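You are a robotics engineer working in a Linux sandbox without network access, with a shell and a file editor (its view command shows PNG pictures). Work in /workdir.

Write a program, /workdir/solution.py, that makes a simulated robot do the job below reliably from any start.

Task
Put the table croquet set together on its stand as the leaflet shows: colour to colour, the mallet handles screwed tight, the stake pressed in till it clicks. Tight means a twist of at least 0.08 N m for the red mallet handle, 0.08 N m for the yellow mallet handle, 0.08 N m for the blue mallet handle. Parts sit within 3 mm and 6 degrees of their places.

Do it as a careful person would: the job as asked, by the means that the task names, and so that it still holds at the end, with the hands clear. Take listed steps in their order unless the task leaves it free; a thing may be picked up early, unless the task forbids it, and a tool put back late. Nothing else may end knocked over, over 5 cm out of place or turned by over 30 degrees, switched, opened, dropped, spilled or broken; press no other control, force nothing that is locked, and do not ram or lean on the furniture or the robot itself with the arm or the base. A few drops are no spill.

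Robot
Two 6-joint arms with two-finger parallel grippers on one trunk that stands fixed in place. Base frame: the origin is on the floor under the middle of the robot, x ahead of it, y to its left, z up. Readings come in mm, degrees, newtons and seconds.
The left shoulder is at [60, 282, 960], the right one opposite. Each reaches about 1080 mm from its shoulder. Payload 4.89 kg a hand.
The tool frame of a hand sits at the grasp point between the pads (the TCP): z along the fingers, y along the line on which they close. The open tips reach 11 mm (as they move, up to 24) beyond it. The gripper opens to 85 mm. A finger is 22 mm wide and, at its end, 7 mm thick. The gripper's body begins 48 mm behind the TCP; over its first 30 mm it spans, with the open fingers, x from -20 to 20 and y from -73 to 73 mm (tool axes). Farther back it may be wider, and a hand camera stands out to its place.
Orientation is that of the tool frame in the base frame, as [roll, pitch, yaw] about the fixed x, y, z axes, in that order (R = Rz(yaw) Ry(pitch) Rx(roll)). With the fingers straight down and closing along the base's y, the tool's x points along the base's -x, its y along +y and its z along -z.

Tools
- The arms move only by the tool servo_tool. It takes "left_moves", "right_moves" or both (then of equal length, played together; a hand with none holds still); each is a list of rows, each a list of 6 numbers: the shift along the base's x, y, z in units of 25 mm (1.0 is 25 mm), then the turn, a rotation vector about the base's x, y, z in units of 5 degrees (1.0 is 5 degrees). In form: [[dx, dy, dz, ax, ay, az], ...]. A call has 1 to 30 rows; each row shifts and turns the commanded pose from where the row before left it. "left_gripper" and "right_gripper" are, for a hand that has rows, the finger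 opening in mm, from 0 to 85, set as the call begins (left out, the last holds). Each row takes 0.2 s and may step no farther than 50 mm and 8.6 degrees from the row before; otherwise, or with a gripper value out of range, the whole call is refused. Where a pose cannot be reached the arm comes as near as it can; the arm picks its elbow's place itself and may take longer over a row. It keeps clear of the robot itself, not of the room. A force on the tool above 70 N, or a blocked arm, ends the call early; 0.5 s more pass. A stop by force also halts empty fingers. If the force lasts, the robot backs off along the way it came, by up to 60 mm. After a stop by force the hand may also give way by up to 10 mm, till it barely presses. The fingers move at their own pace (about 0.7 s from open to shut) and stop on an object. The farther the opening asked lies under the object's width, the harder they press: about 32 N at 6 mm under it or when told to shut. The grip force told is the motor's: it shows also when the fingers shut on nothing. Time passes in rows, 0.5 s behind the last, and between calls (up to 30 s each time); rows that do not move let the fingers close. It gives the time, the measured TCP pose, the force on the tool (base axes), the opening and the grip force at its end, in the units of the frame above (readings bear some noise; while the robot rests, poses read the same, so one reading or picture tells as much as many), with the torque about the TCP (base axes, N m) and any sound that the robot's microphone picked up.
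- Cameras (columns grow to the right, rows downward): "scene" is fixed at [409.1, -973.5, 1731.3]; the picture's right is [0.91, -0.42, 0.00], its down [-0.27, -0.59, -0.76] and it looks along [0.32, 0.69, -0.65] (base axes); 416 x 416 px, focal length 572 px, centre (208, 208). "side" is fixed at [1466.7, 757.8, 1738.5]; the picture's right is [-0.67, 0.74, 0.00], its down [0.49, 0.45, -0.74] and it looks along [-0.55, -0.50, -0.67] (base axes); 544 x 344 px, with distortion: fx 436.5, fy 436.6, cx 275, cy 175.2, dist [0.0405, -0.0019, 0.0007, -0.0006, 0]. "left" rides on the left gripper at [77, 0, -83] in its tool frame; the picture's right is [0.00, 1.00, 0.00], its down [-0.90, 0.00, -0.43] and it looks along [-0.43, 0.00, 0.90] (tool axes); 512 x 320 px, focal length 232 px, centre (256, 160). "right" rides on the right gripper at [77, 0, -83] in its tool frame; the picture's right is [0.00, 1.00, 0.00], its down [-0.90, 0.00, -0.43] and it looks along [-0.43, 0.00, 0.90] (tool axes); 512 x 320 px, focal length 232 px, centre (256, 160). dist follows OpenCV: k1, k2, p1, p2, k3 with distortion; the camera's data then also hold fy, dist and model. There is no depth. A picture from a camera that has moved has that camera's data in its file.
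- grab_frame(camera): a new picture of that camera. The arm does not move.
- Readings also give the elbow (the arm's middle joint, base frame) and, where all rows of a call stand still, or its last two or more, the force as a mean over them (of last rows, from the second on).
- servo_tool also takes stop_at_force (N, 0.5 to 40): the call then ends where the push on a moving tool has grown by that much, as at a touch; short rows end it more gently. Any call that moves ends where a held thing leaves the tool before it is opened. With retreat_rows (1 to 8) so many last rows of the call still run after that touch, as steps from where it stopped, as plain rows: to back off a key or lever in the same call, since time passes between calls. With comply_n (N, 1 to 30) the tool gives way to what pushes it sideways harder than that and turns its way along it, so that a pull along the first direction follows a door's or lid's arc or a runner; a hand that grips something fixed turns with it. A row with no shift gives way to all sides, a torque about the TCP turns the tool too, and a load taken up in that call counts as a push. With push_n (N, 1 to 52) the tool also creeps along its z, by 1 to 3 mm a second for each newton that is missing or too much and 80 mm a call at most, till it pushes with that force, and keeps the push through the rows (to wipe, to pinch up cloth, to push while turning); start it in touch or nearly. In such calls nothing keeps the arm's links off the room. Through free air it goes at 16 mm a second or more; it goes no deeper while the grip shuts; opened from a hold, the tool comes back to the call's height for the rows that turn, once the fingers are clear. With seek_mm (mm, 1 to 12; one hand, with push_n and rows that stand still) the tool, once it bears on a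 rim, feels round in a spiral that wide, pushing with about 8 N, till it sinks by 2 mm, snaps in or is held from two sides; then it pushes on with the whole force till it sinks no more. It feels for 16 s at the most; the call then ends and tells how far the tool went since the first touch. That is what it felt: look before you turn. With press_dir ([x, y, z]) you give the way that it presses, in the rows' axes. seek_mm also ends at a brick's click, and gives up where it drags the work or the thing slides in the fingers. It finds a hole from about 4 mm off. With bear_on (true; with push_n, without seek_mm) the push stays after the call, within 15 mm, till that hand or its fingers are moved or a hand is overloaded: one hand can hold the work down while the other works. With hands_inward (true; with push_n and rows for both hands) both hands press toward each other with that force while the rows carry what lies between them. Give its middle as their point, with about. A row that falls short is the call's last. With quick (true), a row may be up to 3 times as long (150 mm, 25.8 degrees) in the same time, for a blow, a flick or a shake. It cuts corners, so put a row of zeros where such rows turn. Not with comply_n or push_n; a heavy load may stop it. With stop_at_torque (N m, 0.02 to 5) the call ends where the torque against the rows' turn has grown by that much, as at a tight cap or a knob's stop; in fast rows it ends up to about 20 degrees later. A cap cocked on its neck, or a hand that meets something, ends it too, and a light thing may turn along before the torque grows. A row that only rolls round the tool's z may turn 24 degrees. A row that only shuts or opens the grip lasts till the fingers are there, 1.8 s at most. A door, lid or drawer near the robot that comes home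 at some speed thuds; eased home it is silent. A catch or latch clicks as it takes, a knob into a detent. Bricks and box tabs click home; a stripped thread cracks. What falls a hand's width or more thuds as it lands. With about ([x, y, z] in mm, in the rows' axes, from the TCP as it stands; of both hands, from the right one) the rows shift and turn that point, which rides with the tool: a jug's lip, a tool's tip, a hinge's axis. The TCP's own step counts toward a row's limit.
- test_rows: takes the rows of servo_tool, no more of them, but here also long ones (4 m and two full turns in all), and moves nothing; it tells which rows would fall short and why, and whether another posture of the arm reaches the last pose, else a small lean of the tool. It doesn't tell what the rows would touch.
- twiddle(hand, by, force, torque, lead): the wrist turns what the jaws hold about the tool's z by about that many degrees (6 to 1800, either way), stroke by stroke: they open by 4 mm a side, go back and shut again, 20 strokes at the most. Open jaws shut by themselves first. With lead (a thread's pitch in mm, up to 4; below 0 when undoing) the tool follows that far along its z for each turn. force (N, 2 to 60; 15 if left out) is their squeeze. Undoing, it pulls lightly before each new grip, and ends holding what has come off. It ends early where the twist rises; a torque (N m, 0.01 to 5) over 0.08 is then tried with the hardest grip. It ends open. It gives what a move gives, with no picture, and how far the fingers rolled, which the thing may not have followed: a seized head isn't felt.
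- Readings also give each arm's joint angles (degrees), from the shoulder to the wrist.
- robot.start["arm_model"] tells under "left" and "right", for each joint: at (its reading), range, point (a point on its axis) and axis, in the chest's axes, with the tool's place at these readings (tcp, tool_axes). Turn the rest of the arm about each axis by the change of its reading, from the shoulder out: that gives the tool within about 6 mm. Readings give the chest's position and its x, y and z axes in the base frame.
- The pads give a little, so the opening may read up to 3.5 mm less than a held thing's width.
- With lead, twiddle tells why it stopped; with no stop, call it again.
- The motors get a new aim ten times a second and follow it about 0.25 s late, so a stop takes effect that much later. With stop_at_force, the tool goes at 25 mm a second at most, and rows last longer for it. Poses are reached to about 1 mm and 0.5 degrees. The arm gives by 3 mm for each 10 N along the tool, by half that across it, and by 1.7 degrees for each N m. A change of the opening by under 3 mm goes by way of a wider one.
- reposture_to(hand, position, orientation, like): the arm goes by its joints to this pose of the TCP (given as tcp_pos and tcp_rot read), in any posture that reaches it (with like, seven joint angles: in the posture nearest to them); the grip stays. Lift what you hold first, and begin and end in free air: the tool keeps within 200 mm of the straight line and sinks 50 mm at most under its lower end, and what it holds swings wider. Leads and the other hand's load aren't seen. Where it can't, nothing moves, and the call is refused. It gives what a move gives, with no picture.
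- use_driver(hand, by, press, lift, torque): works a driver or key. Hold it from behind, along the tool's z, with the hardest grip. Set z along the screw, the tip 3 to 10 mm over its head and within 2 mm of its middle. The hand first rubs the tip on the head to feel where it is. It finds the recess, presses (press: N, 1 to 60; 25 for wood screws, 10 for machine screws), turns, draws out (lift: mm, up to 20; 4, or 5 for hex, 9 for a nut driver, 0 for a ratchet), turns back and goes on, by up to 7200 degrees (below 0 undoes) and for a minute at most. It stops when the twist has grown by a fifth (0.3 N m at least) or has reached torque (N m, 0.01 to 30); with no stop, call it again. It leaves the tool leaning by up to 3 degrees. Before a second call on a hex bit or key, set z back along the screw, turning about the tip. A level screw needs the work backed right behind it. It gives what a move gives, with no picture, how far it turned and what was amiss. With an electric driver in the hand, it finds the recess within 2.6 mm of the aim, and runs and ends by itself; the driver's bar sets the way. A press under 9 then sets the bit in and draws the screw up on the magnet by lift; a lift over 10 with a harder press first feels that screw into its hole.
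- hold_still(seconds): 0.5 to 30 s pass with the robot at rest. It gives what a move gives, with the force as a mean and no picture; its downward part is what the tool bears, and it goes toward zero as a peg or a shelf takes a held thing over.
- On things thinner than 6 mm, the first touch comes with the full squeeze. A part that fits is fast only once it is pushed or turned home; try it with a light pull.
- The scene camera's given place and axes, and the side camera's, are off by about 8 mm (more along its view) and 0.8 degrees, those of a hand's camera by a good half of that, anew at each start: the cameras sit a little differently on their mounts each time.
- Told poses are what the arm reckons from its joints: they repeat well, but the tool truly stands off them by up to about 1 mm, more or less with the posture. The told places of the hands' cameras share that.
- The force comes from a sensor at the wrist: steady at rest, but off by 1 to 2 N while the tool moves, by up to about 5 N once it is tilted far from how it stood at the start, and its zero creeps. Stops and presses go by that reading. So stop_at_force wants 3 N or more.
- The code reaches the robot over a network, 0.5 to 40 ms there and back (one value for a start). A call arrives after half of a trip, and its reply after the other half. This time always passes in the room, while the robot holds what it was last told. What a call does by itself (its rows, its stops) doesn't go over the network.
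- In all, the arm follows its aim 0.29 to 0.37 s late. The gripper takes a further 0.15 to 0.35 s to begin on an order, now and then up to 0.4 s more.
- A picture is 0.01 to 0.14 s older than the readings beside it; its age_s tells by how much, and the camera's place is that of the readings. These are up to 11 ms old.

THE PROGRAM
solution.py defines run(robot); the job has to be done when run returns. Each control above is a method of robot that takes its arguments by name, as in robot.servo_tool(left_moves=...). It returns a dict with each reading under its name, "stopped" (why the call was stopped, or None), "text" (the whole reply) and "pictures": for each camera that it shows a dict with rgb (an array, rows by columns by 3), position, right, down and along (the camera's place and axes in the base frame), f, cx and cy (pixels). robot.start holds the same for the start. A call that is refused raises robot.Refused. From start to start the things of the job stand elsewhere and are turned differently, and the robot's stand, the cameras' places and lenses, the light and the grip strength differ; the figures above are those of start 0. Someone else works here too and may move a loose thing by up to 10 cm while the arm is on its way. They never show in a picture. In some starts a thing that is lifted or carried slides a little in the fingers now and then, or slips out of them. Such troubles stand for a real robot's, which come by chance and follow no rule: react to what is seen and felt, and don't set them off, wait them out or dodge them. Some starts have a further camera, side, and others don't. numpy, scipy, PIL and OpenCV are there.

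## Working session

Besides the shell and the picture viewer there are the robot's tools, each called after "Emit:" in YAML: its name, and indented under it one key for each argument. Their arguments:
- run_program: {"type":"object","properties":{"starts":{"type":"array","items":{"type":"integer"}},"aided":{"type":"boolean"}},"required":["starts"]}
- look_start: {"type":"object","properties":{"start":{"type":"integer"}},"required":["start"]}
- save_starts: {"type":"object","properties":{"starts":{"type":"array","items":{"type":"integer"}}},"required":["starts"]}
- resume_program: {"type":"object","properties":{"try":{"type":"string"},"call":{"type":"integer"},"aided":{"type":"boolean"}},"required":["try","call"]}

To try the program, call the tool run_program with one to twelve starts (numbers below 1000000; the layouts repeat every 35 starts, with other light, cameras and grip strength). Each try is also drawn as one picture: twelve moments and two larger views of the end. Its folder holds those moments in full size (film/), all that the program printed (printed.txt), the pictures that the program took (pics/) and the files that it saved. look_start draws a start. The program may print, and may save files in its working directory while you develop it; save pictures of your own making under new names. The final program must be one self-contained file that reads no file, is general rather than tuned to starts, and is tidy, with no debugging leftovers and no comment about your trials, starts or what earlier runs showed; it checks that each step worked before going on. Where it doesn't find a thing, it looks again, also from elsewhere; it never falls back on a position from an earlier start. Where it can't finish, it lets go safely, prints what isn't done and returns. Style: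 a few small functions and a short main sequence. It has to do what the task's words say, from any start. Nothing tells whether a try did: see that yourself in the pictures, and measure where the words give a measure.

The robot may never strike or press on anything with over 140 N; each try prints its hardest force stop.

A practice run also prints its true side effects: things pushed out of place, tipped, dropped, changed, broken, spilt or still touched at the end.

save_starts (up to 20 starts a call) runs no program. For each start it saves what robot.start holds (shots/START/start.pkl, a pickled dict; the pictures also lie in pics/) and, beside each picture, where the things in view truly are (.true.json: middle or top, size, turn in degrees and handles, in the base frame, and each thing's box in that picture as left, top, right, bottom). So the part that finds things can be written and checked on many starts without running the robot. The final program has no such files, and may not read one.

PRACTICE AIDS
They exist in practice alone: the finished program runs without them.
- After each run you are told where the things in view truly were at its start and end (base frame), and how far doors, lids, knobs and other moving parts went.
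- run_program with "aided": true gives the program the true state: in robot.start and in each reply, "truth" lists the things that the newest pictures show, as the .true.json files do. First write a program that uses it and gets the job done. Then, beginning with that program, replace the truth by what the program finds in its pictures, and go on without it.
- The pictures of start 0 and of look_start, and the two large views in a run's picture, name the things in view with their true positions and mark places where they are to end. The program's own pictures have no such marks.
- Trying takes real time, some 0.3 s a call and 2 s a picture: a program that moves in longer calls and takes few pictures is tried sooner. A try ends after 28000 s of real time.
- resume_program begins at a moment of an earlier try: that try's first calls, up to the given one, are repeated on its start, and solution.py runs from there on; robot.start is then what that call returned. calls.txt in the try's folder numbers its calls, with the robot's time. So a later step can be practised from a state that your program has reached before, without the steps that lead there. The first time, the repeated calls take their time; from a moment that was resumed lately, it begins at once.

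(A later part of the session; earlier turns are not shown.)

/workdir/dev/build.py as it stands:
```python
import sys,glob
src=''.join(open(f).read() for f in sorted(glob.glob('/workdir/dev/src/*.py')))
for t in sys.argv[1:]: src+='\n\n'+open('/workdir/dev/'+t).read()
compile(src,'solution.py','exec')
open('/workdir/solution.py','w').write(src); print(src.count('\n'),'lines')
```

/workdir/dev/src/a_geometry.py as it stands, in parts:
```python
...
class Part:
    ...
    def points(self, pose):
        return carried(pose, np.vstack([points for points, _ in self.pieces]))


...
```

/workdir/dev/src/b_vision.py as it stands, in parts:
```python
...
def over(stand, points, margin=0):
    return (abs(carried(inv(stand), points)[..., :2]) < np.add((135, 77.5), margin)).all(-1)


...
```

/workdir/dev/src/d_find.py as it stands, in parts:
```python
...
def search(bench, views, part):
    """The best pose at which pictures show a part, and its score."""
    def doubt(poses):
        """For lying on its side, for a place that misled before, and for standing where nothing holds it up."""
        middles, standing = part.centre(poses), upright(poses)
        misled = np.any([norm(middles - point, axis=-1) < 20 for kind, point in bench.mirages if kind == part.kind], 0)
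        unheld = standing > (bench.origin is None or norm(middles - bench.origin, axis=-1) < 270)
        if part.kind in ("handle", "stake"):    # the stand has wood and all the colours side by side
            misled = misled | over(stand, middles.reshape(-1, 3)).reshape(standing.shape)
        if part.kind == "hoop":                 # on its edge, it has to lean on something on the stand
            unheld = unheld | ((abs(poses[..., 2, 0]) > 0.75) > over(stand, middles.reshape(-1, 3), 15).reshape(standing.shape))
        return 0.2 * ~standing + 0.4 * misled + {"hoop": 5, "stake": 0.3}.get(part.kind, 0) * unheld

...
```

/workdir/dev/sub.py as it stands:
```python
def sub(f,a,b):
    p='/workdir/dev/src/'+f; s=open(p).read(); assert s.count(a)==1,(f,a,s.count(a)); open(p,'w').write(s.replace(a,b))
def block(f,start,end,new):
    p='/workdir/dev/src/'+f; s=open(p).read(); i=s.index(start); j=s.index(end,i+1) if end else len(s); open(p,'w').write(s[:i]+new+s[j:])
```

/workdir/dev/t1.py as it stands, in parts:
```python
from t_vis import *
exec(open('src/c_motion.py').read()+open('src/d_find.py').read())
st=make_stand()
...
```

```bash
cd /workdir/dev; cat src/a_geometry.py
```

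```text
"""Put the table croquet set together on its stand, in the order of the leaflet.

Lengths are in mm and angles in degrees. A pose is a 4 x 4 matrix in the base frame.
Things are found by fitting the outlines of their shapes to the hand cameras' pictures.
"""
import contextlib
import copy
import itertools
import re
from dataclasses import dataclass

import cv2
import numpy as np
from numpy.linalg import inv, norm
from scipy.spatial.transform import Rotation

TABLE, BOARD = 740.0, 8.0       # the table's height, and the thickness of the boards on it
WORK_AREA = np.array([[570, -680], [1090, 680]])
COLOURS = ("red", "yellow", "blue")


class Trouble(Exception):
    """A step did not work out."""


# ------------------------------------------------------------------ geometry

def shift(x=0.0, y=0.0, z=0.0):
    pose = np.eye(4)
    pose[:3, 3] = x, y, z
    return pose


def turn(x=0.0, y=0.0, z=0.0):
    pose = np.eye(4)
    pose[:3, :3] = cv2.Rodrigues(np.radians([x, y, z], dtype=float))[0]
    return pose


def carried(pose, points):
    """Points of a body's own frame, with the body at a pose (or at each of many)."""
    return points @ pose[..., :3, :3].swapaxes(-1, -2) + pose[..., None, :3, 3]


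def step(start, end):
    """The shift and the rotation vector from one pose to another."""
    rotation = Rotation.from_matrix(end[:3, :3] @ start[:3, :3].T)
    return end[:3, 3] - start[:3, 3], rotation.as_rotvec(degrees=True)


def angle(a, b):
    """The angle between unit vectors."""
    return np.degrees(np.arccos(np.clip((a * b).sum(-1), -1, 1)))


def spins(count):
    return np.array([turn(z=360 * i / count) for i in range(count)])


def lathe(*profile):
    """Points on a body that is round about z, from pairs of radius and height."""
    return np.vstack([carried(spins(32), np.array([[r, 0, z]]))[:, 0] for r, z in profile])


def slab(a, b, corner, *heights):
    """Points on a rectangle with round corners and half sides a and b, at some heights."""
    arc = np.radians([0, 30, 60, 90])
    return np.array([[i * (a - corner + corner * np.cos(t)), j * (b - corner + corner * np.sin(t)), z]
                     for i in (-1, 1) for j in (-1, 1) for t in arc for z in heights])


def beads(blocks):
    """Spheres (x, y, z, radius) that fill blocks given as middle and half sides."""
    spheres = []
    for block in blocks:
        radius = min(block[3:])
        lines = [c + np.linspace(radius - h, h - radius, 1 + int(np.ceil(2 * (h - radius) / max(radius, 6))))
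                 for c, h in zip(block[:3], block[3:])]
        spheres += [(*point, radius) for point in itertools.product(*lines)]
    return np.array(spheres)


UP = np.array([0, 0, 1.0])
DOWN = turn(y=180)


# ------------------------------------------------------------------ the parts

@dataclass(eq=False)
class Part:
    name: str
    kind: str
    pieces: list        # convex shapes as (points, paint)
    probes: list        # (point, paint) for the coarse search, which starts from the first
    blocks: list        # middle and half sides, for keeping clear
    rests: list         # ways it may lie: (attitude, height of the first probe over the table, yaws to try)
    twins: np.ndarray   # turns that leave it the same
    grips: list         # holds with which it can be put in place: (tool pose in its frame, width, cost)
    seat: np.ndarray = None     # its place in the stand's frame
    catches: list = ()          # holds for taking it up when it has fallen over, to hand it on
    touches: list = ()          # holds for the work on it once it is in its seat
    girth: float = 0.0          # how far from the z axis its probes show
    axis: int = 2               # along which its pieces are stacked
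    pose: np.ndarray = None     # where it was last seen
    mounted: bool = False       # it is on the stand
    clicked: bool = False
    done: bool = False
    failures: int = 0

    def centre(self, pose=None):
        return carried(self.pose if pose is None else pose, np.array([self.blocks[0][:3]], float))[..., 0, :]

    def anchor(self, pose):
        return carried(pose, np.array([self.probes[0][0]], float))[..., 0, :]

    def in_sight(self, eye):
        """Its pieces as they cover each other, seen from a point of its frame: holes first, if they face that way."""
        def depth(piece):
            return -1 if piece[1] == "hole" else abs(eye - eye.clip(piece[0].min(0), piece[0].max(0)))[self.axis]
        return sorted((piece for piece in self.pieces if piece[1] != "hole" or eye[2] > 40), key=depth)

    def points(self, pose):
        return carried(pose, np.vstack([points for points, _ in self.pieces]))


def upright(pose):
    return pose[..., 2, 2] > 0.75


def grips(point, yaw, width, backs, leans=range(-30, 61, 15), cost=0):
    """Holds on a point of a part, from its top or leaning; a positive lean brings the camera on top."""
    return [(shift(*point) @ turn(z=yaw) @ DOWN @ turn(y=lean) @ shift(z=-back), width, cost + 2 * i + abs(lean) / 15)
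            for lean in leans for i, back in enumerate(backs)]


ACROSS = (-120, -105, -90, -75, -60, 60, 75, 90, 105, 120)


def make_stand():
    base = np.vstack([slab(135, 77.5, 2, 1, 18.5), slab(133.5, 76, 1, 20)])
    pieces, probes = [(base, "wood")], [((0, 34, 27), "yellow")]
    blocks, holds = [(0, 0, 10, 135, 77.5, 10), (0, -58, 28, 131, 5, 8)], []
    for u, colour in zip((-88, 0, 88), COLOURS):
        pieces += [(slab(37.8, 17.8, 0.1, 20, 29.3) + (u, 50, 0), colour),
                   (lathe((12.7, 20), (12.7, 24)) + (u, -6, 0), colour)]
        probes += [((u + i, v, 27), colour) for i, v in ((-25, 34), (25, 34), (-25, 66), (25, 66), (-10, -6), (10, -6))]
        probes += [((u + i, -30, 20), "wood") for i in (-30, 30)]
        blocks += [(u, 50, 24.7, 37.8, 17.8, 4.7)]
        holds += grips((u, 50, 24), 0, 35.6, (21,), cost=abs(u) / 20) + grips((u, 50, 24), 180, 35.6, (21,), cost=abs(u) / 20)
    pieces += [(lathe((2.4, 36)) + (i * u, -58, 0), "hole") for u in (26, 68, 84, 126) for i in (-1, 1)]
    probes += [((u, v, 20), "wood") for u in (-105, -47, 47, 105) for v in (-70, -45)]
    return Part("stand", "stand", pieces, probes, blocks, [(np.eye(4), 27, 90)], spins(1), holds)


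def make_head(colour, u):
    def stretch(*ends):
        return carried(turn(y=90), np.vstack([slab(11.2, 11.2, 4, x) if abs(x) > 32 else slab(12.9, 12.9, 5, x) for x in ends]))

    pieces = [(stretch(-21.7, 21.7), colour), (lathe((5.3, 13)), "hole")]
    pieces += [piece for s in (-1, 1) for piece in ((stretch(21.7 * s, 26.3 * s), "pale band"), (stretch(26.3 * s, 31 * s, 33 * s), colour))]
    probes = [((x, y, 3), colour) for x, y in ((0, 0), (0, -9), (0, 9), (-16, -7), (-16, 7), (16, -7), (16, 7), (-30, 0), (30, 0))]
    rests = [(np.eye(4), 19, 24), (turn(y=90), 36, 12)]
    holds = grips((0, 0, 0), 0, 26, (20, 24)) + grips((0, 0, 0), 90, 66, (13, 17, 21), cost=12)
    catches = holds + [(turn(x=roll) @ turn(y=90) @ hold, width, cost)      # on end, it is held aslant and so topples when set down
                       for roll in range(0, 360, 90) for hold, width, cost in grips((0, 0, 19), 0, 26, (20,), (-30, 30, 45))]
    return Part(f"{colour} mallet head", "head", pieces, probes, [(0, 0, 0, 33, 13, 13)], rests, spins(2),
                holds, shift(u, 50, 33), catches, axis=0)


def make_ball(colour, u):
    body = lathe(*[(15.9 * np.cos(t), 15.9 * np.sin(t)) for t in np.radians(np.arange(-85, 86, 10))])
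    probes = [((0, 0, 0), colour)] + [(point, colour) for point in lathe((11, 0))[::4]]
    twins = np.array([spin @ turn(y=lean) for spin in spins(12) for lean in (0, 15, 30, -15, -30)])
    holds = [(DOWN @ shift(z=-back), 32, cost) for back, cost in ((17, 0), (19.5, 8))]
    return Part(f"{colour} ball", "ball", [(body, colour)], probes, [(0, 0, 0, 16, 16, 16)], [(np.eye(4), 20, 1)], twins,
                holds, shift(u, -6, 38), holds)


def make_handle(colour, u):
    pieces = [(lathe((7.5, 12), (7.5, 15)), "pale"), (lathe((6, 15), (6, 142)), "pale"),
              (lathe((6.5, 142), (8, 145), (8, 199), (6, 202)), colour)]
    probes = [((0, 0, z), colour) for z in (172, 147, 155, 163, 181, 189, 197)] + [((0, 0, z), "pale") for z in (130, 105, 80)]
    rests = [(np.eye(4), 180, 1), (turn(y=90), 14, 72), (turn(y=90), 30, 72)]
    catches = [hold for z in (110, 130, 85, 60, 35) for hold in grips((0, 0, z), 0, 12, (12, 18, 21, 23.3), ACROSS, abs(110 - z) / 10)]
    return Part(f"{colour} mallet handle", "handle", pieces, probes, [(0, 0, 101, 8, 8, 101)], rests, spins(24),
                grips((0, 0, 178), 0, 16, (10, 18, 22, 26)), shift(u, 50, 43), catches, grips((0, 0, 178), 0, 34, (18,), (0,)), 7)


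def make_hoop(number, u):
    leg = lathe((0.5, 0), (1.5, 1), (1.5, 60))
    bar = carried(shift(z=66.5) @ turn(y=90), lathe((1.5, -14), (1.5, 14)))
    pieces = [(leg + (21, 0, 0), "wire"), (leg - (21, 0, 0), "wire"), (bar, "wire")]
    probes = [((x, 0, 66.5), "white") for x in (0, -15, -8, 8, 15)] + [((x, 0, z), "wire") for x in (-21, 21) for z in (56, 42, 28)]
    rests = [(np.eye(4), 74.5, 48)] + [(turn(x=tilt), height, 48) for tilt, height in ((90, 7), (90, 24), (77, 24), (103, 9))]
    rests += [(turn(x=90) @ turn(z=s * roll), height, 48) for roll, height in ((25, 14), (72, 23)) for s in (-1, 1)]
    catches = [hold for x in (-21, 21) for z in (22, 30, 38, 46, 8)
               for hold in grips((x, 0, z), 90, 3, (14, 19, 24.5), ACROSS, abs(z - 22) / 4)]
    catches += grips((21, 0, 22), 0, 3, (14,), (-90,)) + grips((21, 0, 22), 180, 3, (14,), (90,))
    leans = range(-30, 46, 15)      # only in the hoop's plane: pads that lie askew to the wire twist it in its holes
    return Part(f"hoop {number}", "hoop", pieces, probes, [(0, 0, 34, 22.5, 1.5, 34)], rests, spins(2),
                grips((0, 0, 66.5), 0, 3, (-2, 10, 17), leans), shift(u, -58, 20), catches, grips((0, 0, 66.5), 0, 24, (17.5,)))


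def make_stake():
    bands = ((15, 62, "pale"), (62, 71, "blue band"), (75, 84, "yellow"), (88, 97, "red band"))
    pieces = [(lathe((7, low), (7, high)), paint) for low, high, paint in bands] + [(lathe((7, 97), (7, 99), (3, 108)), "pale")]
    probes = [((0, 0, z), paint) for z, paint in ((92.5, "red band"), (79.5, "yellow"), (66.5, "blue band"), (45, "pale"), (102, "pale"))]
    rests = [(np.eye(4), 101.5, 1), (turn(y=90), 13, 36), (turn(y=90), 25, 36), (turn(y=75), 30, 36), (turn(y=105), 16, 36)]
    catches = [hold for z in (45, 25, 65, 90) for hold in grips((0, 0, z), 0, 14, (12, 19, 22, 23.3), ACROSS, abs(40 - z) / 4)]
    return Part("stake", "stake", pieces, probes, [(0, 0, 54, 7, 7, 54)], rests, spins(24),
                grips((0, 0, 86), 0, 14, (12, 19, 23, 27)), shift(0, -58, 22), catches, grips((0, 0, 108), 0, 0, (24,)), 7)


def make_parts():
    """The parts, in the order of the leaflet's steps."""
    parts = [make(colour, u) for make in (make_head, make_ball, make_handle) for colour, u in zip(COLOURS, (-88, 0, 88))]
    return parts + [make_hoop(i + 1, u) for i, u in enumerate((-105, -47, 47, 105))] + [make_stake()]


def make_rack(parts):
    """The blocks in which the handles, the hoops and the stake stand at first, all in line with the hoops."""
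    sizes = {"handle": (30, 12, 8), "hoop": (31, 9, 8), "stake": (12, 12, 8)}
    standing = [part for part in parts if part.kind in sizes and upright(part.pose) and not part.mounted]
    pose = next((part.pose for part in standing if part.kind == "hoop"), np.eye(4))
    blocks = [(*(inv(pose) @ part.pose @ shift(z=7))[:3, 3], *sizes[part.kind]) for part in standing]
    return Part("rack", "stand", [], [], blocks, [], spins(1), [], pose=pose)


def finger_blocks(opening):
    """Both fingers in the tool frame; their tips swing forward as they close."""
    tip = 24.3 - 57 * (1 - np.sqrt(1 - (opening / 114 - 0.105) ** 2))
    inner = opening / 2
    return [block for s in (-1, 1) for block in (
        (0, s * (inner + 3.6), tip - 19, 11, 3.6, 19),
        (0, s * (inner + 7), tip - 29, 11, 7, 14),
        (0, s * (inner + 14), tip - 57, 14, 14, 14))]


HAND_BLOCKS = [(0, 0, -70, 22, 62, 22), (0, 0, -150, 42, 42, 70), (52, 0, -108, 30, 14, 14), (82, 0, -93, 27, 27, 27)]
```

```bash
cd /workdir/dev; cat src/c_motion.py
```

```text
# ------------------------------------------------------------------ moving

class Arm:
    """One arm with its hand and camera. Both arms share the latest readings."""

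    kind = "hand"

    def __init__(self, robot, readings, side):
        self.robot, self.readings, self.side = robot, readings, side
        self.sign = 1 if side == "left" else -1
        self.base = np.array([60, 420 * self.sign, 960.0])
        self.home = shift(660, 460 * self.sign, 1090) @ DOWN
        self.mount, self.tint, self.calibrated = np.eye(4), None, False
        self.load = None    # the part in the fingers and the tool's pose in its frame
        self.width = 0.0    # of what the fingers last closed on
        self.shut = 0.0     # the opening that they were then told

    @property
    def pose(self):
        pose = shift(*self.readings[f"{self.side}_tcp_pos"])
        pose[:3, :3] = Rotation.from_euler("xyz", self.readings[f"{self.side}_tcp_rot"], degrees=True).as_matrix()
        return pose

    @property
    def opening(self):
        return self.readings[f"{self.side}_opening"]

    @property
    def weight(self):
        return -self.readings[f"{self.side}_force"][2]

    @property
    def blocks(self):
        return finger_blocks(self.opening) + HAND_BLOCKS

    def holds(self):
        """Whether the load is still between the fingers."""
        if self.opening < (self.width + self.shut) / 2:
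            self.load = None
        return self.load is not None

    def call(self, control, **arguments):
        try:
            reply = getattr(self.robot, control)(**arguments)
        except self.robot.Refused as refusal:
            raise Trouble(f"{control} was refused: {refusal}") from None
        self.readings.update(reply)
        return reply

    def view(self):
        picture = self.call("grab_frame", camera=self.side)["pictures"][self.side]
        view = View(picture, self.pose, self.opening, self.mount, self.tint)
        self.tint = view.tint
        return view

    def rows(self, rows, opening=None, **options):
        if opening is not None:
            options[f"{self.side}_gripper"] = float(np.clip(opening, 0, 85))
        return self.call("servo_tool", **{f"{self.side}_moves": [list(map(float, row)) for row in rows]}, **options)

    def grip(self, opening):
        self.rows([np.zeros(6)], opening)

    def clasp(self, width, pressing=False):
        """Close on a thing and tell whether it is there. Wire that lies flat is nipped gently, the tips pressed on the table."""
        self.width, self.shut = width, 2 * pressing
        if pressing:
            self.rows([np.zeros(6)] * 3, push_n=12)
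            self.rows([np.zeros(6)] * 8, self.shut, push_n=12)
        else:
            self.grip(0)
        return max(width - 5, (width + self.shut) / 2) < self.opening < width + 3

    def follow(self, poses, opening=None, **options):
        """Pass through poses, a row for each. Gives the last reply."""
        for first in range(0, len(poses), 28):
            way = [self.pose, *poses[first:first + 28]]
            steps = [step(a, b) for a, b in zip(way, way[1:])]
            reply = self.rows([np.r_[d / 25, w / 5] for d, w in steps] + [np.zeros(6)] * 2, opening, **options)
            opening = None
            if self.load and not self.holds():
                raise Trouble("it slipped out of the fingers")
            if reply["stopped"]:
                break
        return reply

    def line(self, goal, pace=20, **options):
        """Go straight to a pose, by rows of at most pace mm."""
        start = self.pose
        d, w = step(start, goal)
        count = int(max(norm(d) / pace, norm(w) / 6)) + 1
        return self.follow([shift(*start[:3, 3] + d * s) @ turn(*w * s) @ shift(*-start[:3, 3]) @ start
                            for s in np.arange(1, count + 1) / count], **options)

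    def settle(self, goal, within=0.6):
        """Go straight to a pose and take out what the arm is off by."""
        for _ in range(3):
            d, w = step(self.pose, goal)
            if max(norm(d), norm(w)) < within:
                return
            self.line(goal)

    def wrist(self, poses):
        """For tool poses: the arm's heading and the axis across it, the wrist's middle and the wrist link's way."""
        middle = poses[:, :3, 3] - 242 * poses[:, :3, 2]
        x, y = (middle - self.base)[:, :2].T
        heading = np.arctan2(y, x) + self.sign * np.arcsin(133 / np.maximum(np.hypot(x, y), 134))
        across = np.c_[-np.sin(heading), np.cos(heading), np.zeros(len(poses))]
        link = np.cross(poses[:, :3, 2], across)
        return heading, across, middle, link / (norm(link, axis=1, keepdims=True) + 1e-9)

    def roll(self, poses):
        """For tool poses, how far the hand is turned about its own axis from the middle of its range."""
        link = self.wrist(poses)[3]
        return np.degrees(np.arctan2((link * poses[:, :3, 1]).sum(1), -(link * poses[:, :3, 0]).sum(1)))

    def strain(self, poses):
        """How near tool poses are to the arm's limits: 0 is easy, 1 or more cannot be done."""
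        _, across, middle, link = self.wrist(poses)
        stretch = norm(middle - 100 * link + 133 * self.sign * across - self.base, axis=1)
        roll, sideways = abs(self.roll(poses)), abs((poses[:, :3, 2] * across).sum(1))
        return np.max([(stretch - 770) / 40, (380 - stretch) / 60, (roll - 138) / 33, (sideways - 0.6) / 0.3], 0).clip(0)

    def links(self, poses):
        """Spheres along the wrist, the forearm and the upper arm, for each tool pose."""
        _, across, middle, link = self.wrist(poses)
        inward = -133 * self.sign * across
        bend = middle - 100 * link
        way = bend - inward - self.base
        stretch = norm(way, axis=1, keepdims=True)
        along = np.minimum((425 ** 2 - 392 ** 2 + stretch ** 2) / (2 * stretch), 425)
        elbow = self.base + (along * way + np.sqrt(425 ** 2 - along ** 2) * np.cross(way, across)) / stretch
        chain = ((middle, bend, 52), (bend, bend - inward, 52), (bend - inward, elbow, 50), (elbow + inward, self.base + inward, 65))
        return np.stack([np.c_[a + (b - a) * s, np.full(len(a), r)] for a, b, r in chain for s in np.linspace(0, 1, 5)], 1)

    def unfold(self, pose):
        """A pose as position, lean and yaw, the yaw such that it changes smoothly within the wrist's range."""
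        axis = np.cross(-UP, pose[:3, 2])
        lean = axis / (norm(axis) + 1e-9) * angle(-UP, pose[:3, 2])
        level = turn(*-lean) @ pose @ DOWN
        near = np.degrees(self.wrist(pose[None])[0][0]) - self.roll(pose[None])[0]
        yaw = near + (np.degrees(np.arctan2(level[1, 0], level[0, 0])) - near + 180) % 360 - 180
        return np.r_[pose[:3, 3], lean[:2], yaw]


def fold(points):
    """The poses for rows of position, lean and yaw."""
    zero = np.zeros((len(points), 1))
    rotation = Rotation.from_rotvec(np.c_[points[:, 3:5], zero], degrees=True) * Rotation.from_euler("z", points[:, 5:], degrees=True)
    poses = np.tile(np.eye(4), (len(points), 1, 1))
    poses[:, :3, :3], poses[:, :3, 3] = rotation.as_matrix(), points[:, :3]
    return poses @ DOWN


def extent(change):
    """How many path samples a change of position, lean and yaw takes."""
    return np.maximum(norm(change[..., :3], axis=-1) / 12, norm(change[..., 3:], axis=-1) / 3.5)


def between(*points):
    """Path samples along straight lines through some points, without the first."""
    return np.vstack([np.linspace(a, b, int(extent(b - a)) + 2)[1:] for a, b in zip(points, points[1:])])


class Bench:
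    """The arms and what is known about the things on the table."""

    def __init__(self, robot):
        readings = dict(robot.start)
        self.left, self.right = self.arms = [Arm(robot, readings, side) for side in ("left", "right")]
        self.stand, self.parts = make_stand(), make_parts()
        self.room = None    # for each cell of the table, how far off the nearest thing or edge is
        self.walls = np.array([950.0, 625.0])   # where the leaflet and the furniture to the left may begin
        self.origin = None  # where the handles stood at first
        self.rack = make_rack([])
        self.mirages = []   # kinds and places at which a close look found nothing
        self.misses = []    # places at which the fingers did not get hold
        self.random = np.random.default_rng(0)

    def other(self, arm):
        return self.left if arm is self.right else self.right

    def holder(self):
        return next((arm for arm in self.arms if arm.holds()), None)

    def known(self):
        return [part for part in self.parts if part.pose is not None]

    def seat(self, part):
        return self.stand.pose @ part.seat

    def set_stand(self, pose):
        for part in self.parts:
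            if part.mounted:
                part.pose = pose @ inv(self.stand.pose) @ part.pose
        self.stand.pose = pose

    def set_loose(self, part, pose):
        """Note where a part lies. There is room for the fingers round it."""
        part.pose = pose
        self.walls = np.maximum(self.walls, part.centre()[:2] + (40, 70))

    def clearance(self, arm, poses, opening, ignore=(), floor=TABLE + 35, laden=True):
        """For tool poses, how far the arm and its load stay from everything else."""
        spheres = beads(finger_blocks(opening) + HAND_BLOCKS)
        if arm.load and laden:
            part, hold = arm.load
            load = beads(part.blocks)
            spheres = np.vstack([spheres, np.c_[carried(inv(hold), load[:, :3]), load[:, 3]]])
            ignore = [*ignore, part]
        links = arm.links(poses)
        points = np.concatenate([carried(poses, spheres[:, :3]), links[..., :3]], 1)
        radii = np.r_[spheres[:, 3], links[0, :, 3]]
        x, y, z = np.moveaxis(points, -1, 0)
        walls = np.maximum(np.minimum(self.walls[0] + 0.45 * (z - TABLE) - x, self.walls[1] - y), z - 1005)
        gaps = np.minimum(walls, radii + 4 * (z - radii - floor))
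        for thing in [self.stand, self.rack, *self.known(), *(other for other in self.arms if other.load and other is not arm)]:
            if thing.pose is not None and thing not in ignore:
                local = carried(inv(thing.pose), points)
                for block in thing.blocks:
                    corner = min(*block[3:], {"stand": 1, "hand": 3, "head": 4}.get(thing.kind, 16))
                    outside = (abs(local - block[:3]) - block[3:] + corner).clip(0)
                    gaps = np.minimum(gaps, np.sqrt((outside ** 2).sum(-1)) - corner)
        return (gaps - radii).min(1)

    def apart(self, arm, poses):
        """For tool poses, how far the two arms stay from each other."""
        def spheres(arm, poses):
            hand = np.concatenate([carried(poses, np.array([[15, 0, -50.0], [20, 0, -130]])), np.full((len(poses), 2, 1), 90)], 2)
            return np.concatenate([hand, arm.links(poses)], 1)
        mine, its = spheres(arm, poses)[:, :, None], spheres(self.other(arm), self.other(arm).pose[None])
        gaps = norm(mine[..., :3] - its[..., :3], axis=-1) - mine[..., 3] - its[..., 3]
        if self.other(arm).load:
            gaps[:, :2, :2] = np.inf    # the hands meet, and clearance has their true shapes
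        return gaps.min((1, 2))

    def route(self, arm, goal, opening):
        """Path samples to a pose that keep clear of everything. Trees of clear lines grow from both ends till they meet."""
        start, end = arm.unfold(arm.pose), arm.unfold(goal)
        ends = fold(np.array([start, end]))
        slack = self.clearance(arm, ends, opening) - 1
        limit, spacing = max(1, arm.strain(ends).max() + 0.02), min(20, self.apart(arm, ends).min() - 5)
        edge = min(640, start[0] - 1, end[0] - 1)       # the way stays over the table

        def fine(points):
            poses = fold(points)
            need = np.min([slack[i] + 2 * (extent(points - point) - 3).clip(0) for i, point in enumerate((start, end))], 0).clip(max=18)
            return (points[:, 0].min() > edge and arm.strain(poses).max() < limit and self.apart(arm, poses).min() > spacing
                    and (self.clearance(arm, poses, opening) >= need).all())

        def joined(a, b):
            return fine(between(a, b)[::-5]) and fine(between(a, b))

        def shortened(chain):
            reached = next(i for i in range(len(chain) - 1, 0, -1) if i == 1 or joined(chain[0], chain[i]))
            return chain[:1] + (shortened(chain[reached:]) if reached < len(chain) - 1 else chain[-1:])

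        def scatter(count):
            for scale in np.geomspace(0.5, 2, count) * self.random.uniform(0.3, 1, count):
                point = start + (end - start) * self.random.uniform(-0.3, 1.3, 2).clip(0, 1).repeat(3)
                yield point + scale * self.random.normal((-40, 0, 120, 0, 0, 0), (70, 70, 60, 10, 10, 15))

        def vias():
            for height in np.arange(max(start[2], end[2]) + 30, 1140, 30):
                yield from (np.r_[point[:2], height, point[3:]] for point in (start, end))
                if arm.load:    # a load goes round things rather than over them
                    yield from (np.r_[via[:2], min(via[2], height), via[3:]] for via in scatter(60))
            yield from scatter(2000)

        if joined(start, end):
            return between(start, end)
        trees = [[start]], [[end]]
        for via in (via for via in vias() if fine(via[None])):
            chains = [min(tree, key=lambda chain: extent(via - chain[-1])) + [via] for tree in trees]
            reached = [joined(*chain[-2:]) for chain in chains]
            if all(reached):
                return between(*shortened(chains[0] + chains[1][-2::-1]))
            for tree, chain in itertools.compress(zip(trees, chains), reached):
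                tree.append(chain)
        raise Trouble("there is no clear way for the arm")

    def travel(self, arm, goal, opening=None):
        """Take a hand to a pose through free air, the other arm out of the way unless it holds something out."""
        crowded = self.apart(arm, fold(between(arm.unfold(arm.pose), arm.unfold(goal)))).min() < 100
        if crowded and goal is not arm.home and not self.other(arm).load:
            self.park(self.other(arm))
        if opening is not None and opening < arm.opening - 3:
            arm.grip(opening)
        for _ in range(2):
            path = self.route(arm, goal, max(arm.opening, opening or 0))
            stopped = arm.follow(fold(path)[::-2][::-1], opening if opening and opening > arm.opening + 3 else None)["stopped"]
            if "left the tool" not in (stopped or ""):      # that is late word of a slip, and no reason to stay
                break
        if stopped or norm(step(arm.pose, goal)[0]) > 10:
            raise Trouble(f"the {arm.side} arm did not get there ({stopped})")

    def park(self, arm):
        if norm(step(arm.pose, arm.home)[0]) > 10:
            self.travel(arm, arm.home)

    def viewpoint(self, arm, point, distance, yaw=0):
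        """A clear pose from which the camera sees a point, near to a distance and to a yaw from the arm's heading."""
        heading = np.degrees(np.arctan2(*(point - arm.base)[1::-1]))
        options = np.array(list(itertools.product(range(-150, 151, 15), (0, 40, 80, 130), (0, 15, 30), (0, 50, 100))))
        poses = np.array([shift(*point) @ turn(z=heading) @ shift(-back) @ turn(y=-lean) @ turn(z=roll) @ DOWN
                          @ shift(0.33 * (distance + far) - 77, 0, 83 - 0.94 * (distance + far))
                          for roll, far, lean, back in options])
        strain = arm.strain(poses)
        cost = abs(options - (yaw, 0, 0, 0)) @ (0.1, 0.04, 0.15, 0.05) + 3 * strain + 100 * (strain > 0.9)
        best = np.argsort(cost)[:120]
        clear = self.clearance(arm, poses[best], arm.opening) > 18
        if cost[best[clear.argmax()]] > 100 or not clear.any():
            raise Trouble("there is no place to look from")
        return poses[best[clear.argmax()]]

    def look(self, arm, point, distance, yaw=0):
        self.travel(arm, self.viewpoint(arm, point, distance, yaw))
        return arm.view()

    def nearest_arm(self, point):
        return min(self.arms, key=lambda arm: norm(point - arm.base))
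```

```bash
cd /workdir/dev; cat src/b_vision.py; cat w6.py | head -50
```

```text
# ------------------------------------------------------------------ seeing

def ramp(value, width):
    return np.clip(0.5 + value / width, 0, 1).astype(np.float32)


def peaks(image, width):
    """How far an image rises in spots and lines that are narrower than a width."""
    return cv2.morphologyEx(image, cv2.MORPH_TOPHAT, np.ones((width, width), np.uint8))


def sample(image, pixels):
    flat = pixels.reshape(-1, 2).astype(np.float32)
    rows = np.vstack([flat, np.zeros((-len(flat) % 512, 2), np.float32)]).reshape(-1, 512, 2)
    values = cv2.remap(image, rows, None, cv2.INTER_LINEAR, borderMode=cv2.BORDER_REPLICATE)
    return values.reshape(-1, *image.shape[2:])[:len(flat)].reshape(pixels.shape[:-1] + image.shape[2:])


def table_grid(pitch):
    """Points on the table top, as rows along x and columns along y."""
    x, y = np.meshgrid(*[np.arange(low, high, pitch) for low, high in WORK_AREA.T], indexing="ij")
    return np.stack([x, y, np.full(x.shape, TABLE)], -1)


class View:
    """A picture of a hand camera, with a map for each paint."""

    def __init__(self, picture, tool, opening, mount, tint=None):
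        self.rgb = cv2.GaussianBlur(picture["rgb"].astype(np.float32), (0, 0), 0.6)
        self.focal, self.centre = picture["f"], np.array([picture["cx"], picture["cy"]]) - 0.5
        told = shift(*picture["position"])
        told[:3, :3] = Rotation.from_matrix(np.array([picture["right"], picture["down"], picture["along"]]).T).as_matrix()
        self.camera, self.tool = told @ mount, tool
        self.open = np.zeros(self.rgb.shape[:2], np.float32)
        self.open[3:-3, 3:-3] = 1
        for block in finger_blocks(opening) + [(0, 0, -60, 20, 70, 12)]:
            self.hide(carried(tool, slab(*block[3:5], 0.1, -block[5], block[5]) + block[:3]))
        light = np.log(self.rgb + 4)
        hue = light[..., :2] - light[..., 1:]
        self.tint = self.table_tint(hue) if tint is None else tint
        a, b = np.moveaxis(np.float32(hue - self.tint), -1, 0)
        wire = int(np.clip(700 / max(self.camera[2, 3] - 830, 1), 2, 6))
        ridge = peaks(light[..., 2], 11)
        ridge -= 0.03 * cv2.medianBlur(np.uint8(100 * ridge.clip(0, 2)), 21)  # a speckled floor has no wires
        white = ramp(ridge - 0.08, 0.2) * ramp(0.25 - abs(b - 0.05), 0.15) * ramp(0.2 - abs(a), 0.15)
        shaded = ramp(peaks(-a, 11) - 0.1, 0.1) * ramp(0.3 - abs(b - 0.15), 0.15) * ramp(0.2 - abs(a - 0.05), 0.15)
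        patches = cv2.dilate(cv2.blur(white, (4 * wire + 3,) * 2), np.ones((4 * wire + 3,) * 2, np.uint8))
        red, blue = a - 0.5 * b, -b - 0.5 * a
        self.paint = {
            "red": ramp(red - 0.5, 0.3),
            "yellow": ramp(b - 0.7 * a - 0.5, 0.3) * ramp(0.5 - a, 0.2),
            "blue": ramp(blue - 0.25, 0.3),
            "red band": np.maximum(ramp(red - 0.5, 0.3), ramp(peaks(red, 7) - 0.17, 0.15)),
            "blue band": np.maximum(ramp(blue - 0.25, 0.3), ramp(peaks(blue, 7) - 0.25, 0.2)),
            "wood": ramp(a - 0.07, 0.15),
            "table": ramp(0.06 - a, 0.1) * ramp(b - 0.05, 0.1) * ramp(light[..., 1] - 3.9, 0.3),
            "pale": ramp(b - 0.27 - 0.3 * a, 0.15) * ramp(0.85 - b, 0.2) * ramp(a - 0.08, 0.1),
            "white": white * ramp(0.55 - patches, 0.1),
            "wire": np.maximum(white, shaded),
            "hole": ramp(peaks(-np.log(self.rgb.max(2) + 4), 29) - 0.3, 0.3)}
        self.paint["pale band"] = np.maximum(self.paint["pale"], ramp(peaks(light[..., 1], 9) - 0.15, 0.2))
        self.blot = {name: cv2.dilate(paint, np.ones((3, 3), np.uint8)) for name, paint in self.paint.items()}

    def table_tint(self, hue):
        """The camera's colour cast, from the green table top."""
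        pixels = self.project(table_grid(10).reshape(-1, 3))
        hues = sample(hue, pixels[sample(self.open, pixels) > 0.9])
        green = hues[abs(hues[:, 0] - np.percentile(hues[:, 0], 25)) < 0.05]
        return np.median(green, 0) - (-0.05, 0.18)

    def project(self, points, camera=None):
        camera = self.camera if camera is None else camera
        local = (points - camera[:3, 3]) @ camera[:3, :3]
        return self.centre + self.focal * local[..., :2] / np.maximum(local[..., 2:], 5)

    def hide(self, points):
        """Leave out the part of the picture that a convex shape covers."""
        corners = cv2.convexHull(np.int32(self.project(points).round()))
        cv2.fillConvexPoly(self.open, corners, 0)
        cv2.polylines(self.open, [corners], True, 0, 2)

    def without(self, parts):
        """This picture with some parts left out."""
        view = copy.copy(self)
        view.open = self.open.copy()
        for part in parts:
            for points, _ in part.pieces:
                view.hide(carried(part.pose, points))
        return view

    def spots(self, paint, height):
        """Points at a height over the work area that show a paint, about 3 mm apart."""
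        rows, columns = np.nonzero(self.paint[paint] * self.open > 0.55)
        rays = np.c_[(np.c_[columns, rows] - self.centre) / self.focal, np.ones(len(rows))] @ self.camera[:3, :3].T
        rays = rays[rays[:, 2] < -0.4]
        points = self.camera[:3, 3] + rays * (height - self.camera[2, 3]) / rays[:, 2:]
        points = points[((points[:, :2] > WORK_AREA[0]) & (points[:, :2] < WORK_AREA[1])).all(1)]
        return points[np.unique((points[:, :2] / 3).round() @ (1000, 1), return_index=True)[1]]

    def outward(self, part, poses):
        """For poses of a round part, the way from its axis to the side that the camera sees."""
        way, axis = self.camera[:3, 3] - part.anchor(poses), poses[:, :3, 2]
        way -= axis * (way * axis).sum(1, keepdims=True)
        return part.girth * way / (norm(way, axis=1, keepdims=True) + 1e-6)

    def edges(self, part, pose, camera, reach):
        """Points of a part's visible outlines with their normals, and how far out the picture has an edge (or nan)."""
        found = [np.zeros((0, 7))]
        covered = np.zeros(self.open.shape, np.float32)
        for points, paint in part.in_sight((inv(pose) @ camera)[:3, 3]):
            points, normals = outline(points, self.project(carried(pose, points), camera))
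            pixels = self.project(carried(pose, points), camera)
            seen = sample(self.open, pixels + 2 * normals) * sample(self.open, pixels) - sample(covered, pixels + normals) > 0.9
            cv2.fillConvexPoly(covered, np.int32(16 * pixels), 1, shift=4)
            if seen.any():
                offset = self.nearest_edge(pixels[seen], normals[seen], paint, reach)
                found.append(np.c_[points[seen], normals[seen], (pixels * normals).sum(1)[seen] + offset, offset])
        return np.vstack(found)

    def nearest_edge(self, pixels, normals, paint, reach):
        """How far along each normal a paint ends in an edge of the picture (or nan)."""
        offsets = np.arange(-reach - 2, reach + 2.1, 0.5)
        across = pixels[:, None] + offsets[:, None] * normals[:, None]
        inside, colour = sample(self.paint[paint], across), sample(self.rgb, across)
        slope = norm(colour[:, 5:-3] - colour[:, 3:-5], axis=2)
        gate = np.maximum(inside[:, :-8], inside[:, 2:-6]) * (1 - 0.7 * inside[:, 8:])
        peak = (slope >= np.roll(slope, 1, 1)) & (slope > np.roll(slope, -1, 1)) & (slope > 5) & (gate > 0.25)
        peak[:, [0, -1]] = False
        merit = peak * gate * np.sqrt(slope) * np.exp(-0.5 * (offsets[4:-4] / reach) ** 2)
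        best, each = merit.argmax(1).clip(1, slope.shape[1] - 2), np.arange(len(pixels))
        before, at, after = (slope[each, best + i] for i in (-1, 0, 1))
        offset = offsets[4:-4][best] + 0.25 * (after - before) / np.maximum(2 * at - before - after, 1e-3)
        return np.where(merit.max(1) > 0, offset, np.nan)


def outline(points, pixels):
    """Evenly spread points on the outline of a convex shape, with its outward normals in the picture."""
    corners = cv2.convexHull(pixels.astype(np.float32), returnPoints=False).ravel()
    following = np.roll(corners, -1)
    sides = pixels[following] - pixels[corners]
    lengths = norm(sides, axis=1) + 1e-9
    starts = np.r_[0, np.cumsum(lengths)]
    along = np.linspace(0, starts[-1], int(np.clip(starts[-1] / 2.5, 8, 200)), endpoint=False)
    k = np.searchsorted(starts, along, "right") - 1
    share = ((along - starts[k]) / lengths[k])[:, None]
    return points[corners[k]] * (1 - share) + points[following[k]] * share, sides[k, ::-1] * (1, -1) / lengths[k, None]


def fit(views, part, pose, pivot, spread, reaches=(9, 5, 2, 2), seen=None):
    """Move a part about a pivot till its outlines lie on the pictures' edges.

    spread holds the likely shifts and turns in the pivot's axes; six more free the camera's mount too.
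    seen holds a first pose for each picture, where these differ. Gives the pose and the change of the mount."""
    spread = np.r_[spread, np.zeros(12 - len(spread))]
    free, local = np.eye(12)[spread > 0] * spread, inv(pivot) @ pose

    def unpack(x):
        x = x @ free
        return pivot @ shift(*x[:3]) @ turn(*x[3:6]) @ local, shift(*x[6:9]) @ turn(*x[9:])

    def misses(x):
        pose, mount = unpack(x)
        return np.concatenate([(view.project(carried(pose, e[:, :3]), view.camera @ mount) * e[:, 3:5]).sum(1) - e[:, 5]
                               for view, e in zip(views, edges)])

    x, unit = np.zeros(len(free)), np.eye(len(free))
    for reach in reaches:
        pose, mount = unpack(x)
        edges = [view.edges(part, start, view.camera @ mount, reach) for view, start in zip(views, seen or [pose] * len(views))]
        edges, seen = [e[np.isfinite(e[:, 6])] for e in edges], None
        for _ in range(3):
            miss = misses(x)
            slopes = np.stack([(misses(x + 1e-3 * one) - miss) / 1e-3 for one in unit], 1)
            weighted = 0.4 * slopes.T / (1 + (miss / (0.25 * reach)) ** 2)
            x = x - np.linalg.solve(weighted @ slopes + unit, weighted @ miss + x)
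    return unpack(x)


def painted(views, part, poses, wary=0.0):
    """For each pose, the share of a part's probes that show their paint; near pictures count more.

    wary is how much it counts against a pose that probes are out of sight in all pictures."""
    total, count, shown = np.zeros(len(poses)), np.zeros(len(poses)), np.zeros((len(part.probes), len(poses)))
    for view in views:
        points = carried(poses, np.array([point for point, _ in part.probes], float)) + view.outward(part, poses)[:, None]
        weight = np.minimum(1, 480 / norm(points[:, 0] - view.camera[:3, 3], axis=1)) ** 4
        pixels = view.project(points).swapaxes(0, 1)
        seen = sample(view.open, pixels)
        total += weight * sum(seen[i] * sample(view.blot[paint], pixels[i]) for i, (_, paint) in enumerate(part.probes))
        count += weight * seen.sum(0)
        shown = np.maximum(shown, seen)
    return total / np.maximum(count, min(0.4 * len(part.probes), 5)) * (1 - wary * (1 - shown.mean(0)))


def match(views, part, pose):
    """How well a part at a pose agrees with the pictures, from 0 to 1."""
    offsets = np.concatenate([view.edges(part, pose, view.camera, 2)[:, 6] for view in views])
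    return np.nansum(np.exp(-0.5 * offsets ** 2)) / max(len(offsets), 12) * painted(views, part, pose[None])[0]


def likeliest(views, part, poses, margin=0.07):
    """The pose that matches best and its score. The first stands unless another is clearly better."""
    scores = np.array([match(views, part, pose) for pose in poses])
    best = scores.argmax() if scores.max() > scores[0] + margin else 0
    return poses[best], scores[best]


def refine(views, part, pose):
    """The pose of a free part and its score, from a rough pose. It most likely lies or stands level."""
    pivot = shift(*part.anchor(pose))
    if part.kind in ("stand", "ball"):
        return likeliest(views, part, [fit(views, part, pose, pivot, (8, 8, 0, 0, 0, 4) if part.kind == "stand" else (8, 8, 3, 0, 0, 0))[0]])
    axis = pose[:3, abs(pose[2, :3]).argmax()]
    tilt = np.cross(axis * np.sign(axis[2]), UP)
    level = pivot @ turn(*tilt / (norm(tilt) + 1e-9) * np.degrees(np.arcsin(norm(tilt)))) @ inv(pivot) @ pose
    if part.kind != "head" and pose[2, 2] > 0.9:
        tries = [(level, 0.4)] + [(pose, 6)] * (part.kind != "hoop")
        return likeliest(views, part, [fit(views, part, start, pivot, (6, 6, 0, sway, sway, 8))[0] for start, sway in tries], 0.15)
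    tries = [(pose, 0.3), (pose, 8)] + [(level, 0.3)] * int(norm(tilt) > 0.02)
    tries += [(level @ shift(along), 0.3) for along in (-8, 8) if part.kind == "head"]      # a band may be taken for an end
    poses = [fit(views, part, start, pivot, (6, 6, 3, sway, sway, 8))[0] for start, sway in tries]
    return likeliest(views, part, [pose for pose in poses if part.points(pose)[:, 2].min() > TABLE - 6] or poses)


def shows_hole(view, pose):
    """Whether a mallet head has its hole on the face that a pose has it on."""
    middle, *sides = (sample(view.paint["hole"], view.project(carried(pose @ shift(x), lathe((3, 13))))).mean() for x in (0, -14, 14))
    return middle - min(sides) > 0.4


def leg_tip(view, pose):
    """How far the nearer tip of a hoop, seen edge on, lies from where a pose has it: across the wire, then along it."""
    def wire(x, y):
        points = np.stack(np.broadcast_arrays(x * np.sign((inv(pose) @ view.camera)[0, 3]), y, 0), -1)
        return sample(view.paint["wire"], view.project(carried(pose, points)))

    offsets, stretch = np.arange(-9, 9.1, 0.25)[:, None], np.arange(0.5, 4, 0.5)
    centred = sum(weight * wire(10 + 2 * stretch, offsets / 2 + y) for y, weight in ((-2.4, -1), (-1.2, 1), (1.2, 1), (2.4, -1)))
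    across = offsets[centred.mean(1).argmax(), 0] / 2 if centred.mean(1).max() > 0.6 else 0
    ending = (wire(23.5 + offsets - stretch, across) - wire(23.5 + offsets + stretch, across)).mean(1)
    along = offsets[ending.argmax(), 0] if ending.max() > 0.7 else 0
    return along * np.sign((inv(pose) @ view.camera)[0, 3]), across, 0


def over(stand, points, margin=0):
    return (abs(carried(inv(stand), points)[..., :2]) < np.add((135, 77.5), margin)).all(-1)


def guesses(views, part, stand, doubt):
    """Rough poses at which a part's probes show their paints, the best and least doubtful first, apart from each other."""
    anchor, paint = part.probes[0]
    poses = [np.zeros((0, 4, 4))]
    for view, (attitude, height, yaws) in itertools.product(views, part.rests):
        spots = view.spots(paint, TABLE + height)
        if stand is not None:
            raised = view.spots(paint, TABLE + height + 18)
            spots = np.vstack([spots[~over(stand, spots)], raised[over(stand, raised)]])
        if len(spots):
            spots = spots[::1 + len(spots) * yaws // 25000]
            turned = np.tile(spins(yaws) @ attitude @ shift(*-np.array(anchor)), (len(spots), 1, 1))
            turned[:, :3, 3] += np.repeat(spots, yaws, 0)
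            turned[:, :3, 3] -= view.outward(part, turned)
            poses.append(turned[np.argsort(-painted([view], part, turned, 0.6))[:600]])
    poses = np.concatenate(poses)
    if not len(poses):
        return
    share, middles = painted(views, part, poses, 0.6), part.centre(poses)
    merit = (share > 0.35) * (1 + share - 0.5 * doubt(poses))
    while merit[best := merit.argmax()] > 0:
        yield poses[best]
        merit[norm(middles - middles[best], axis=1) < 14] = 0
from t_log import *
import re
from PIL import Image
def surveys(run):
    L=open(f'/workdir/runs/{run}/dev.log').read().split('\n'); out=[]
    for i,l in enumerate(L):
        if l.startswith('===== survey') and any(x.startswith('INJECT') and 'hoop' in x for x in L[max(0,i-9):i]):
            out.append([int(m[1]) for x in L[i:i+40] if (m:=re.search(r'pic (\d+)',x))][:6])
    return out
def state(L,idx):
    class R: start={}
    b=Bench(R); P=L['views'][idx[-1]+1]['poses']; b.stand.pose=P['stand']; before=L['views'][idx[0]]['poses']
    for p in b.parts:
        q=before[p.name]; p.mounted=q is not None and norm((inv(before['stand']@p.seat)@q)[:3,3])<13 and upright(q)
        p.pose=q if p.mounted else None
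    first=next(v['poses'] for v in L['views'] if v['poses']['red mallet handle'] is not None); b.origin=first['red mallet handle'][:3,3]+101*UP
    return b
if __name__=='__main__':
  for run in sys.argv[1:]:
    L=load(run)
    for idx in surveys(run):
        b=state(L,idx); vs=[getview(L,i) for i in idx]; t=time.process_time()
        miss=find_parts(b,vs,[p for p in b.parts if not p.mounted])
        T=[t for t in alltruth(L,idx) if t['name']=='wire hoop']
        un=[(t['centre'],t['tilt']) for t in T if not any(p.kind=='hoop' and norm(p.centre()-t['centre'])<12 for p in b.known())]
        ph=[p.centre().round() for p in b.known() if p.kind=='hoop' and not any(norm(p.centre()-t['centre'])<12 for t in T)]
        print(run,idx[0],'missing',[p.name for p in miss],'unfound',un,'phantom',ph,f'{time.process_time()-t:.0f}s',flush=True)
        for p in b.known():
            if p.kind=='hoop' and not upright(p.pose):
                first=next(v['poses'] for v in L['views'] if v['poses']['stake'] is not None); keep={q:(q.pose,q.mounted) for q in b.parts}
                for q in b.parts: q.pose,q.mounted=first[q.name],False
                b.rack=make_rack(b.known())
                for q in b.parts: q.pose,q.mounted=keep[q]
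                from w3 import setp
                for a in b.arms: setp(a,a.home)
                b.set_loose(p,p.pose); t=time.process_time(); ch=plan(b,p,choices(b,p,b.seat(p)))
                print('    ',p.centre().round(),'x.z %.2f z.z %.2f'%(p.pose[2,0],p.pose[2,2]),'score %.2f'%match(nearest_views(vs,p.centre()),p,p.pose),ch and (ch[0].side,ch[1][:3,3].round(),'lean',angle((p.pose@ch[1])[:3,2],-UP).round()),f'{time.process_time()-t:.0f}s')
```

```bash
cd /workdir/dev; cp -r src src_bak10; python3 - <<'E'
from sub import *
sub('src/d_find.py','''        if part.kind in ("handle", "stake"):    # the stand has wood and all the colours side by side
            misled = misled | over(stand, middles.reshape(-1, 3)).reshape(standing.shape)
        if part.kind == "hoop":                 # on its edge, it has to lean on something on the stand
            unheld = unheld | ((abs(poses[..., 2, 0]) > 0.75) > over(stand, middles.reshape(-1, 3), 15).reshape(standing.shape))
''','''        if part.kind in ("handle", "stake"):    # the stand has wood and all the colours side by side
            misled = misled | on_stand(middles, 0)
        if part.kind == "hoop":                 # outside its holes, the stand can only prop it up on its edge
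            unheld = unheld | standing & on_stand(middles, 0) | ((abs(poses[..., 2, 0]) > 0.75) > on_stand(middles, 15))
''')
sub('src/d_find.py','''    def doubt(poses):
''','''    def on_stand(points, margin):
        return over(stand, points.reshape(-1, 3), margin).reshape(points.shape[:-1])

    def doubt(poses):
''')
E
diff src_bak10/d_find.py src/d_find.py; python3 build.py tail_log.py tail_job.py; time python3 w6.py 045_start433 045_start440 045_start436 2>&1 | tail -30
```

```text
1655 lines
045_start433 46 missing [] unfound [] phantom [] 13s
     [ 701. -119.  749.] x.z 0.00 z.z -0.00 score 0.88 ('right', array([-21.,  24.,  22.]), 'lean', 0.0) 0s
045_start433 64 missing [] unfound [] phantom [] 4s
045_start433 72 missing [] unfound [] phantom [] 6s
     [822. -58. 765.] x.z 0.20 z.z 0.21 score 0.34 ('right', array([-16.,  24.,  22.]), 'lean', 12.0) 0s
045_start440 56 missing [] unfound [] phantom [] 14s
     [ 801. -223.  750.] x.z -0.00 z.z -0.00 score 0.74 ('right', array([-21.,  24.,  22.]), 'lean', 0.0) 0s
045_start440 85 missing [] unfound [] phantom [] 8s
     [795. -59. 762.] x.z 0.00 z.z 0.00 score 0.75 None 3s
045_start440 140 missing [] unfound [] phantom [] 10s
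     [795. -58. 763.] x.z 0.00 z.z 0.00 score 0.77 None 3s
     [ 714. -397.  760.] x.z -0.01 z.z 0.21 score 0.94 ('right', array([21., 19., 22.]), 'lean', 12.0) 0s
045_start436 52 missing [] unfound [] phantom [] 16s
     [751. -72. 742.] x.z -0.00 z.z 0.00 score 0.81 ('right', array([21., 24., 22.]), 'lean', 0.0) 1s
045_start436 80 missing [] unfound [] phantom [] 10s
     [937.  34. 754.] x.z 0.39 z.z -0.07 score 0.66 ('right', array([-12.,  22.,   2.]), 'lean', 11.0) 1s
045_start436 94 missing [] unfound [] phantom [] 5s
     [952.  85. 744.] x.z -0.00 z.z 0.00 score 0.86 None 1sTraceback (most recent call last):
  File "<stdin>", line 2, in <module>
  File "/workdir/dev/sub.py", line 2, in sub
    p='/workdir/dev/src/'+f; s=open(p).read(); assert s.count(a)==1,(f,a,s.count(a)); open(p,'w').write(s.replace(a,b))
                               ~~~~^^^
FileNotFoundError: [Errno 2] No such file or directory: '/workdir/dev/src/src/d_find.py'

real	1m44.414s
user	1m37.426s
sys	0m1.775s
```

```bash
cd /workdir/dev; python3 - <<'E'
from sub import *
sub('d_find.py','''        if part.kind in ("handle", "stake"):    # the stand has wood and all the colours side by side
            misled = misled | over(stand, middles.reshape(-1, 3)).reshape(standing.shape)
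        if part.kind == "hoop":                 # on its edge, it has to lean on something on the stand
            unheld = unheld | ((abs(poses[..., 2, 0]) > 0.75) > over(stand, middles.reshape(-1, 3), 15).reshape(standing.shape))
''','''        if part.kind in ("handle", "stake"):    # the stand has wood and all the colours side by side
            misled = misled | on_stand(middles, 0)
        if part.kind == "hoop":                 # outside its holes, the stand can only prop it up on its edge
            unheld = unheld | standing & on_stand(middles, 0) | ((abs(poses[..., 2, 0]) > 0.75) > on_stand(middles, 15))
''')
sub('d_find.py','''    def doubt(poses):
''','''    def on_stand(points, margin):
        return over(stand, points.reshape(-1, 3), margin).reshape(points.shape[:-1])

    def doubt(poses):
''')
E
diff src_bak10/d_find.py src/d_find.py; python3 build.py tail_log.py tail_job.py; time python3 w6.py 045_start433 2>&1 | tail; python3 build.py; python3 -m pyflakes /workdir/solution.py 2>&1 | head; python3 - <<'E'
import ast,re,collections
s=open('/workdir/solution.py').read()
t=ast.parse(s)
names=[n.name for n in ast.walk(t) if isinstance(n,(ast.FunctionDef,ast.ClassDef))]+[x.id for n in t.body if isinstance(n,ast.Assign) for tg in n.targets for x in ast.walk(tg) if isinstance(x,ast.Name)]
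print([n for n in names if len(re.findall(r'\b'+n+r'\b',s))<2]); print(len(s.split('\n')), 'open(' in s, max(map(len,s.split('\n'))))
E
```

```text
31a32,34
>     def on_stand(points, margin):
>         return over(stand, points.reshape(-1, 3), margin).reshape(points.shape[:-1])
> 
38,40c41,43
<             misled = misled | over(stand, middles.reshape(-1, 3)).reshape(standing.shape)
<         if part.kind == "hoop":                 # on its edge, it has to lean on something on the stand
<             unheld = unheld | ((abs(poses[..., 2, 0]) > 0.75) > over(stand, middles.reshape(-1, 3), 15).reshape(standing.shape))
---
>             misled = misled | on_stand(middles, 0)
>         if part.kind == "hoop":                 # outside its holes, the stand can only prop it up on its edge
>             unheld = unheld | standing & on_stand(middles, 0) | ((abs(poses[..., 2, 0]) > 0.75) > on_stand(middles, 15))
1658 lines
045_start433 46 missing [] unfound [] phantom [] 13s
     [ 701. -119.  749.] x.z 0.00 z.z -0.00 score 0.88 ('right', array([-21.,  24.,  22.]), 'lean', 0.0) 0s
045_start433 64 missing [] unfound [] phantom [] 4s
045_start433 72 missing [] unfound [] phantom [] 5s
     [822. -58. 765.] x.z 0.20 z.z 0.21 score 0.34 ('right', array([-16.,  24.,  22.]), 'lean', 12.0) 0s
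1556 lines
python3.13: No module named pyflakes
['run']
1557 False 141
real	0m24.851s
user	0m23.494s
sys	0m1.145s
```

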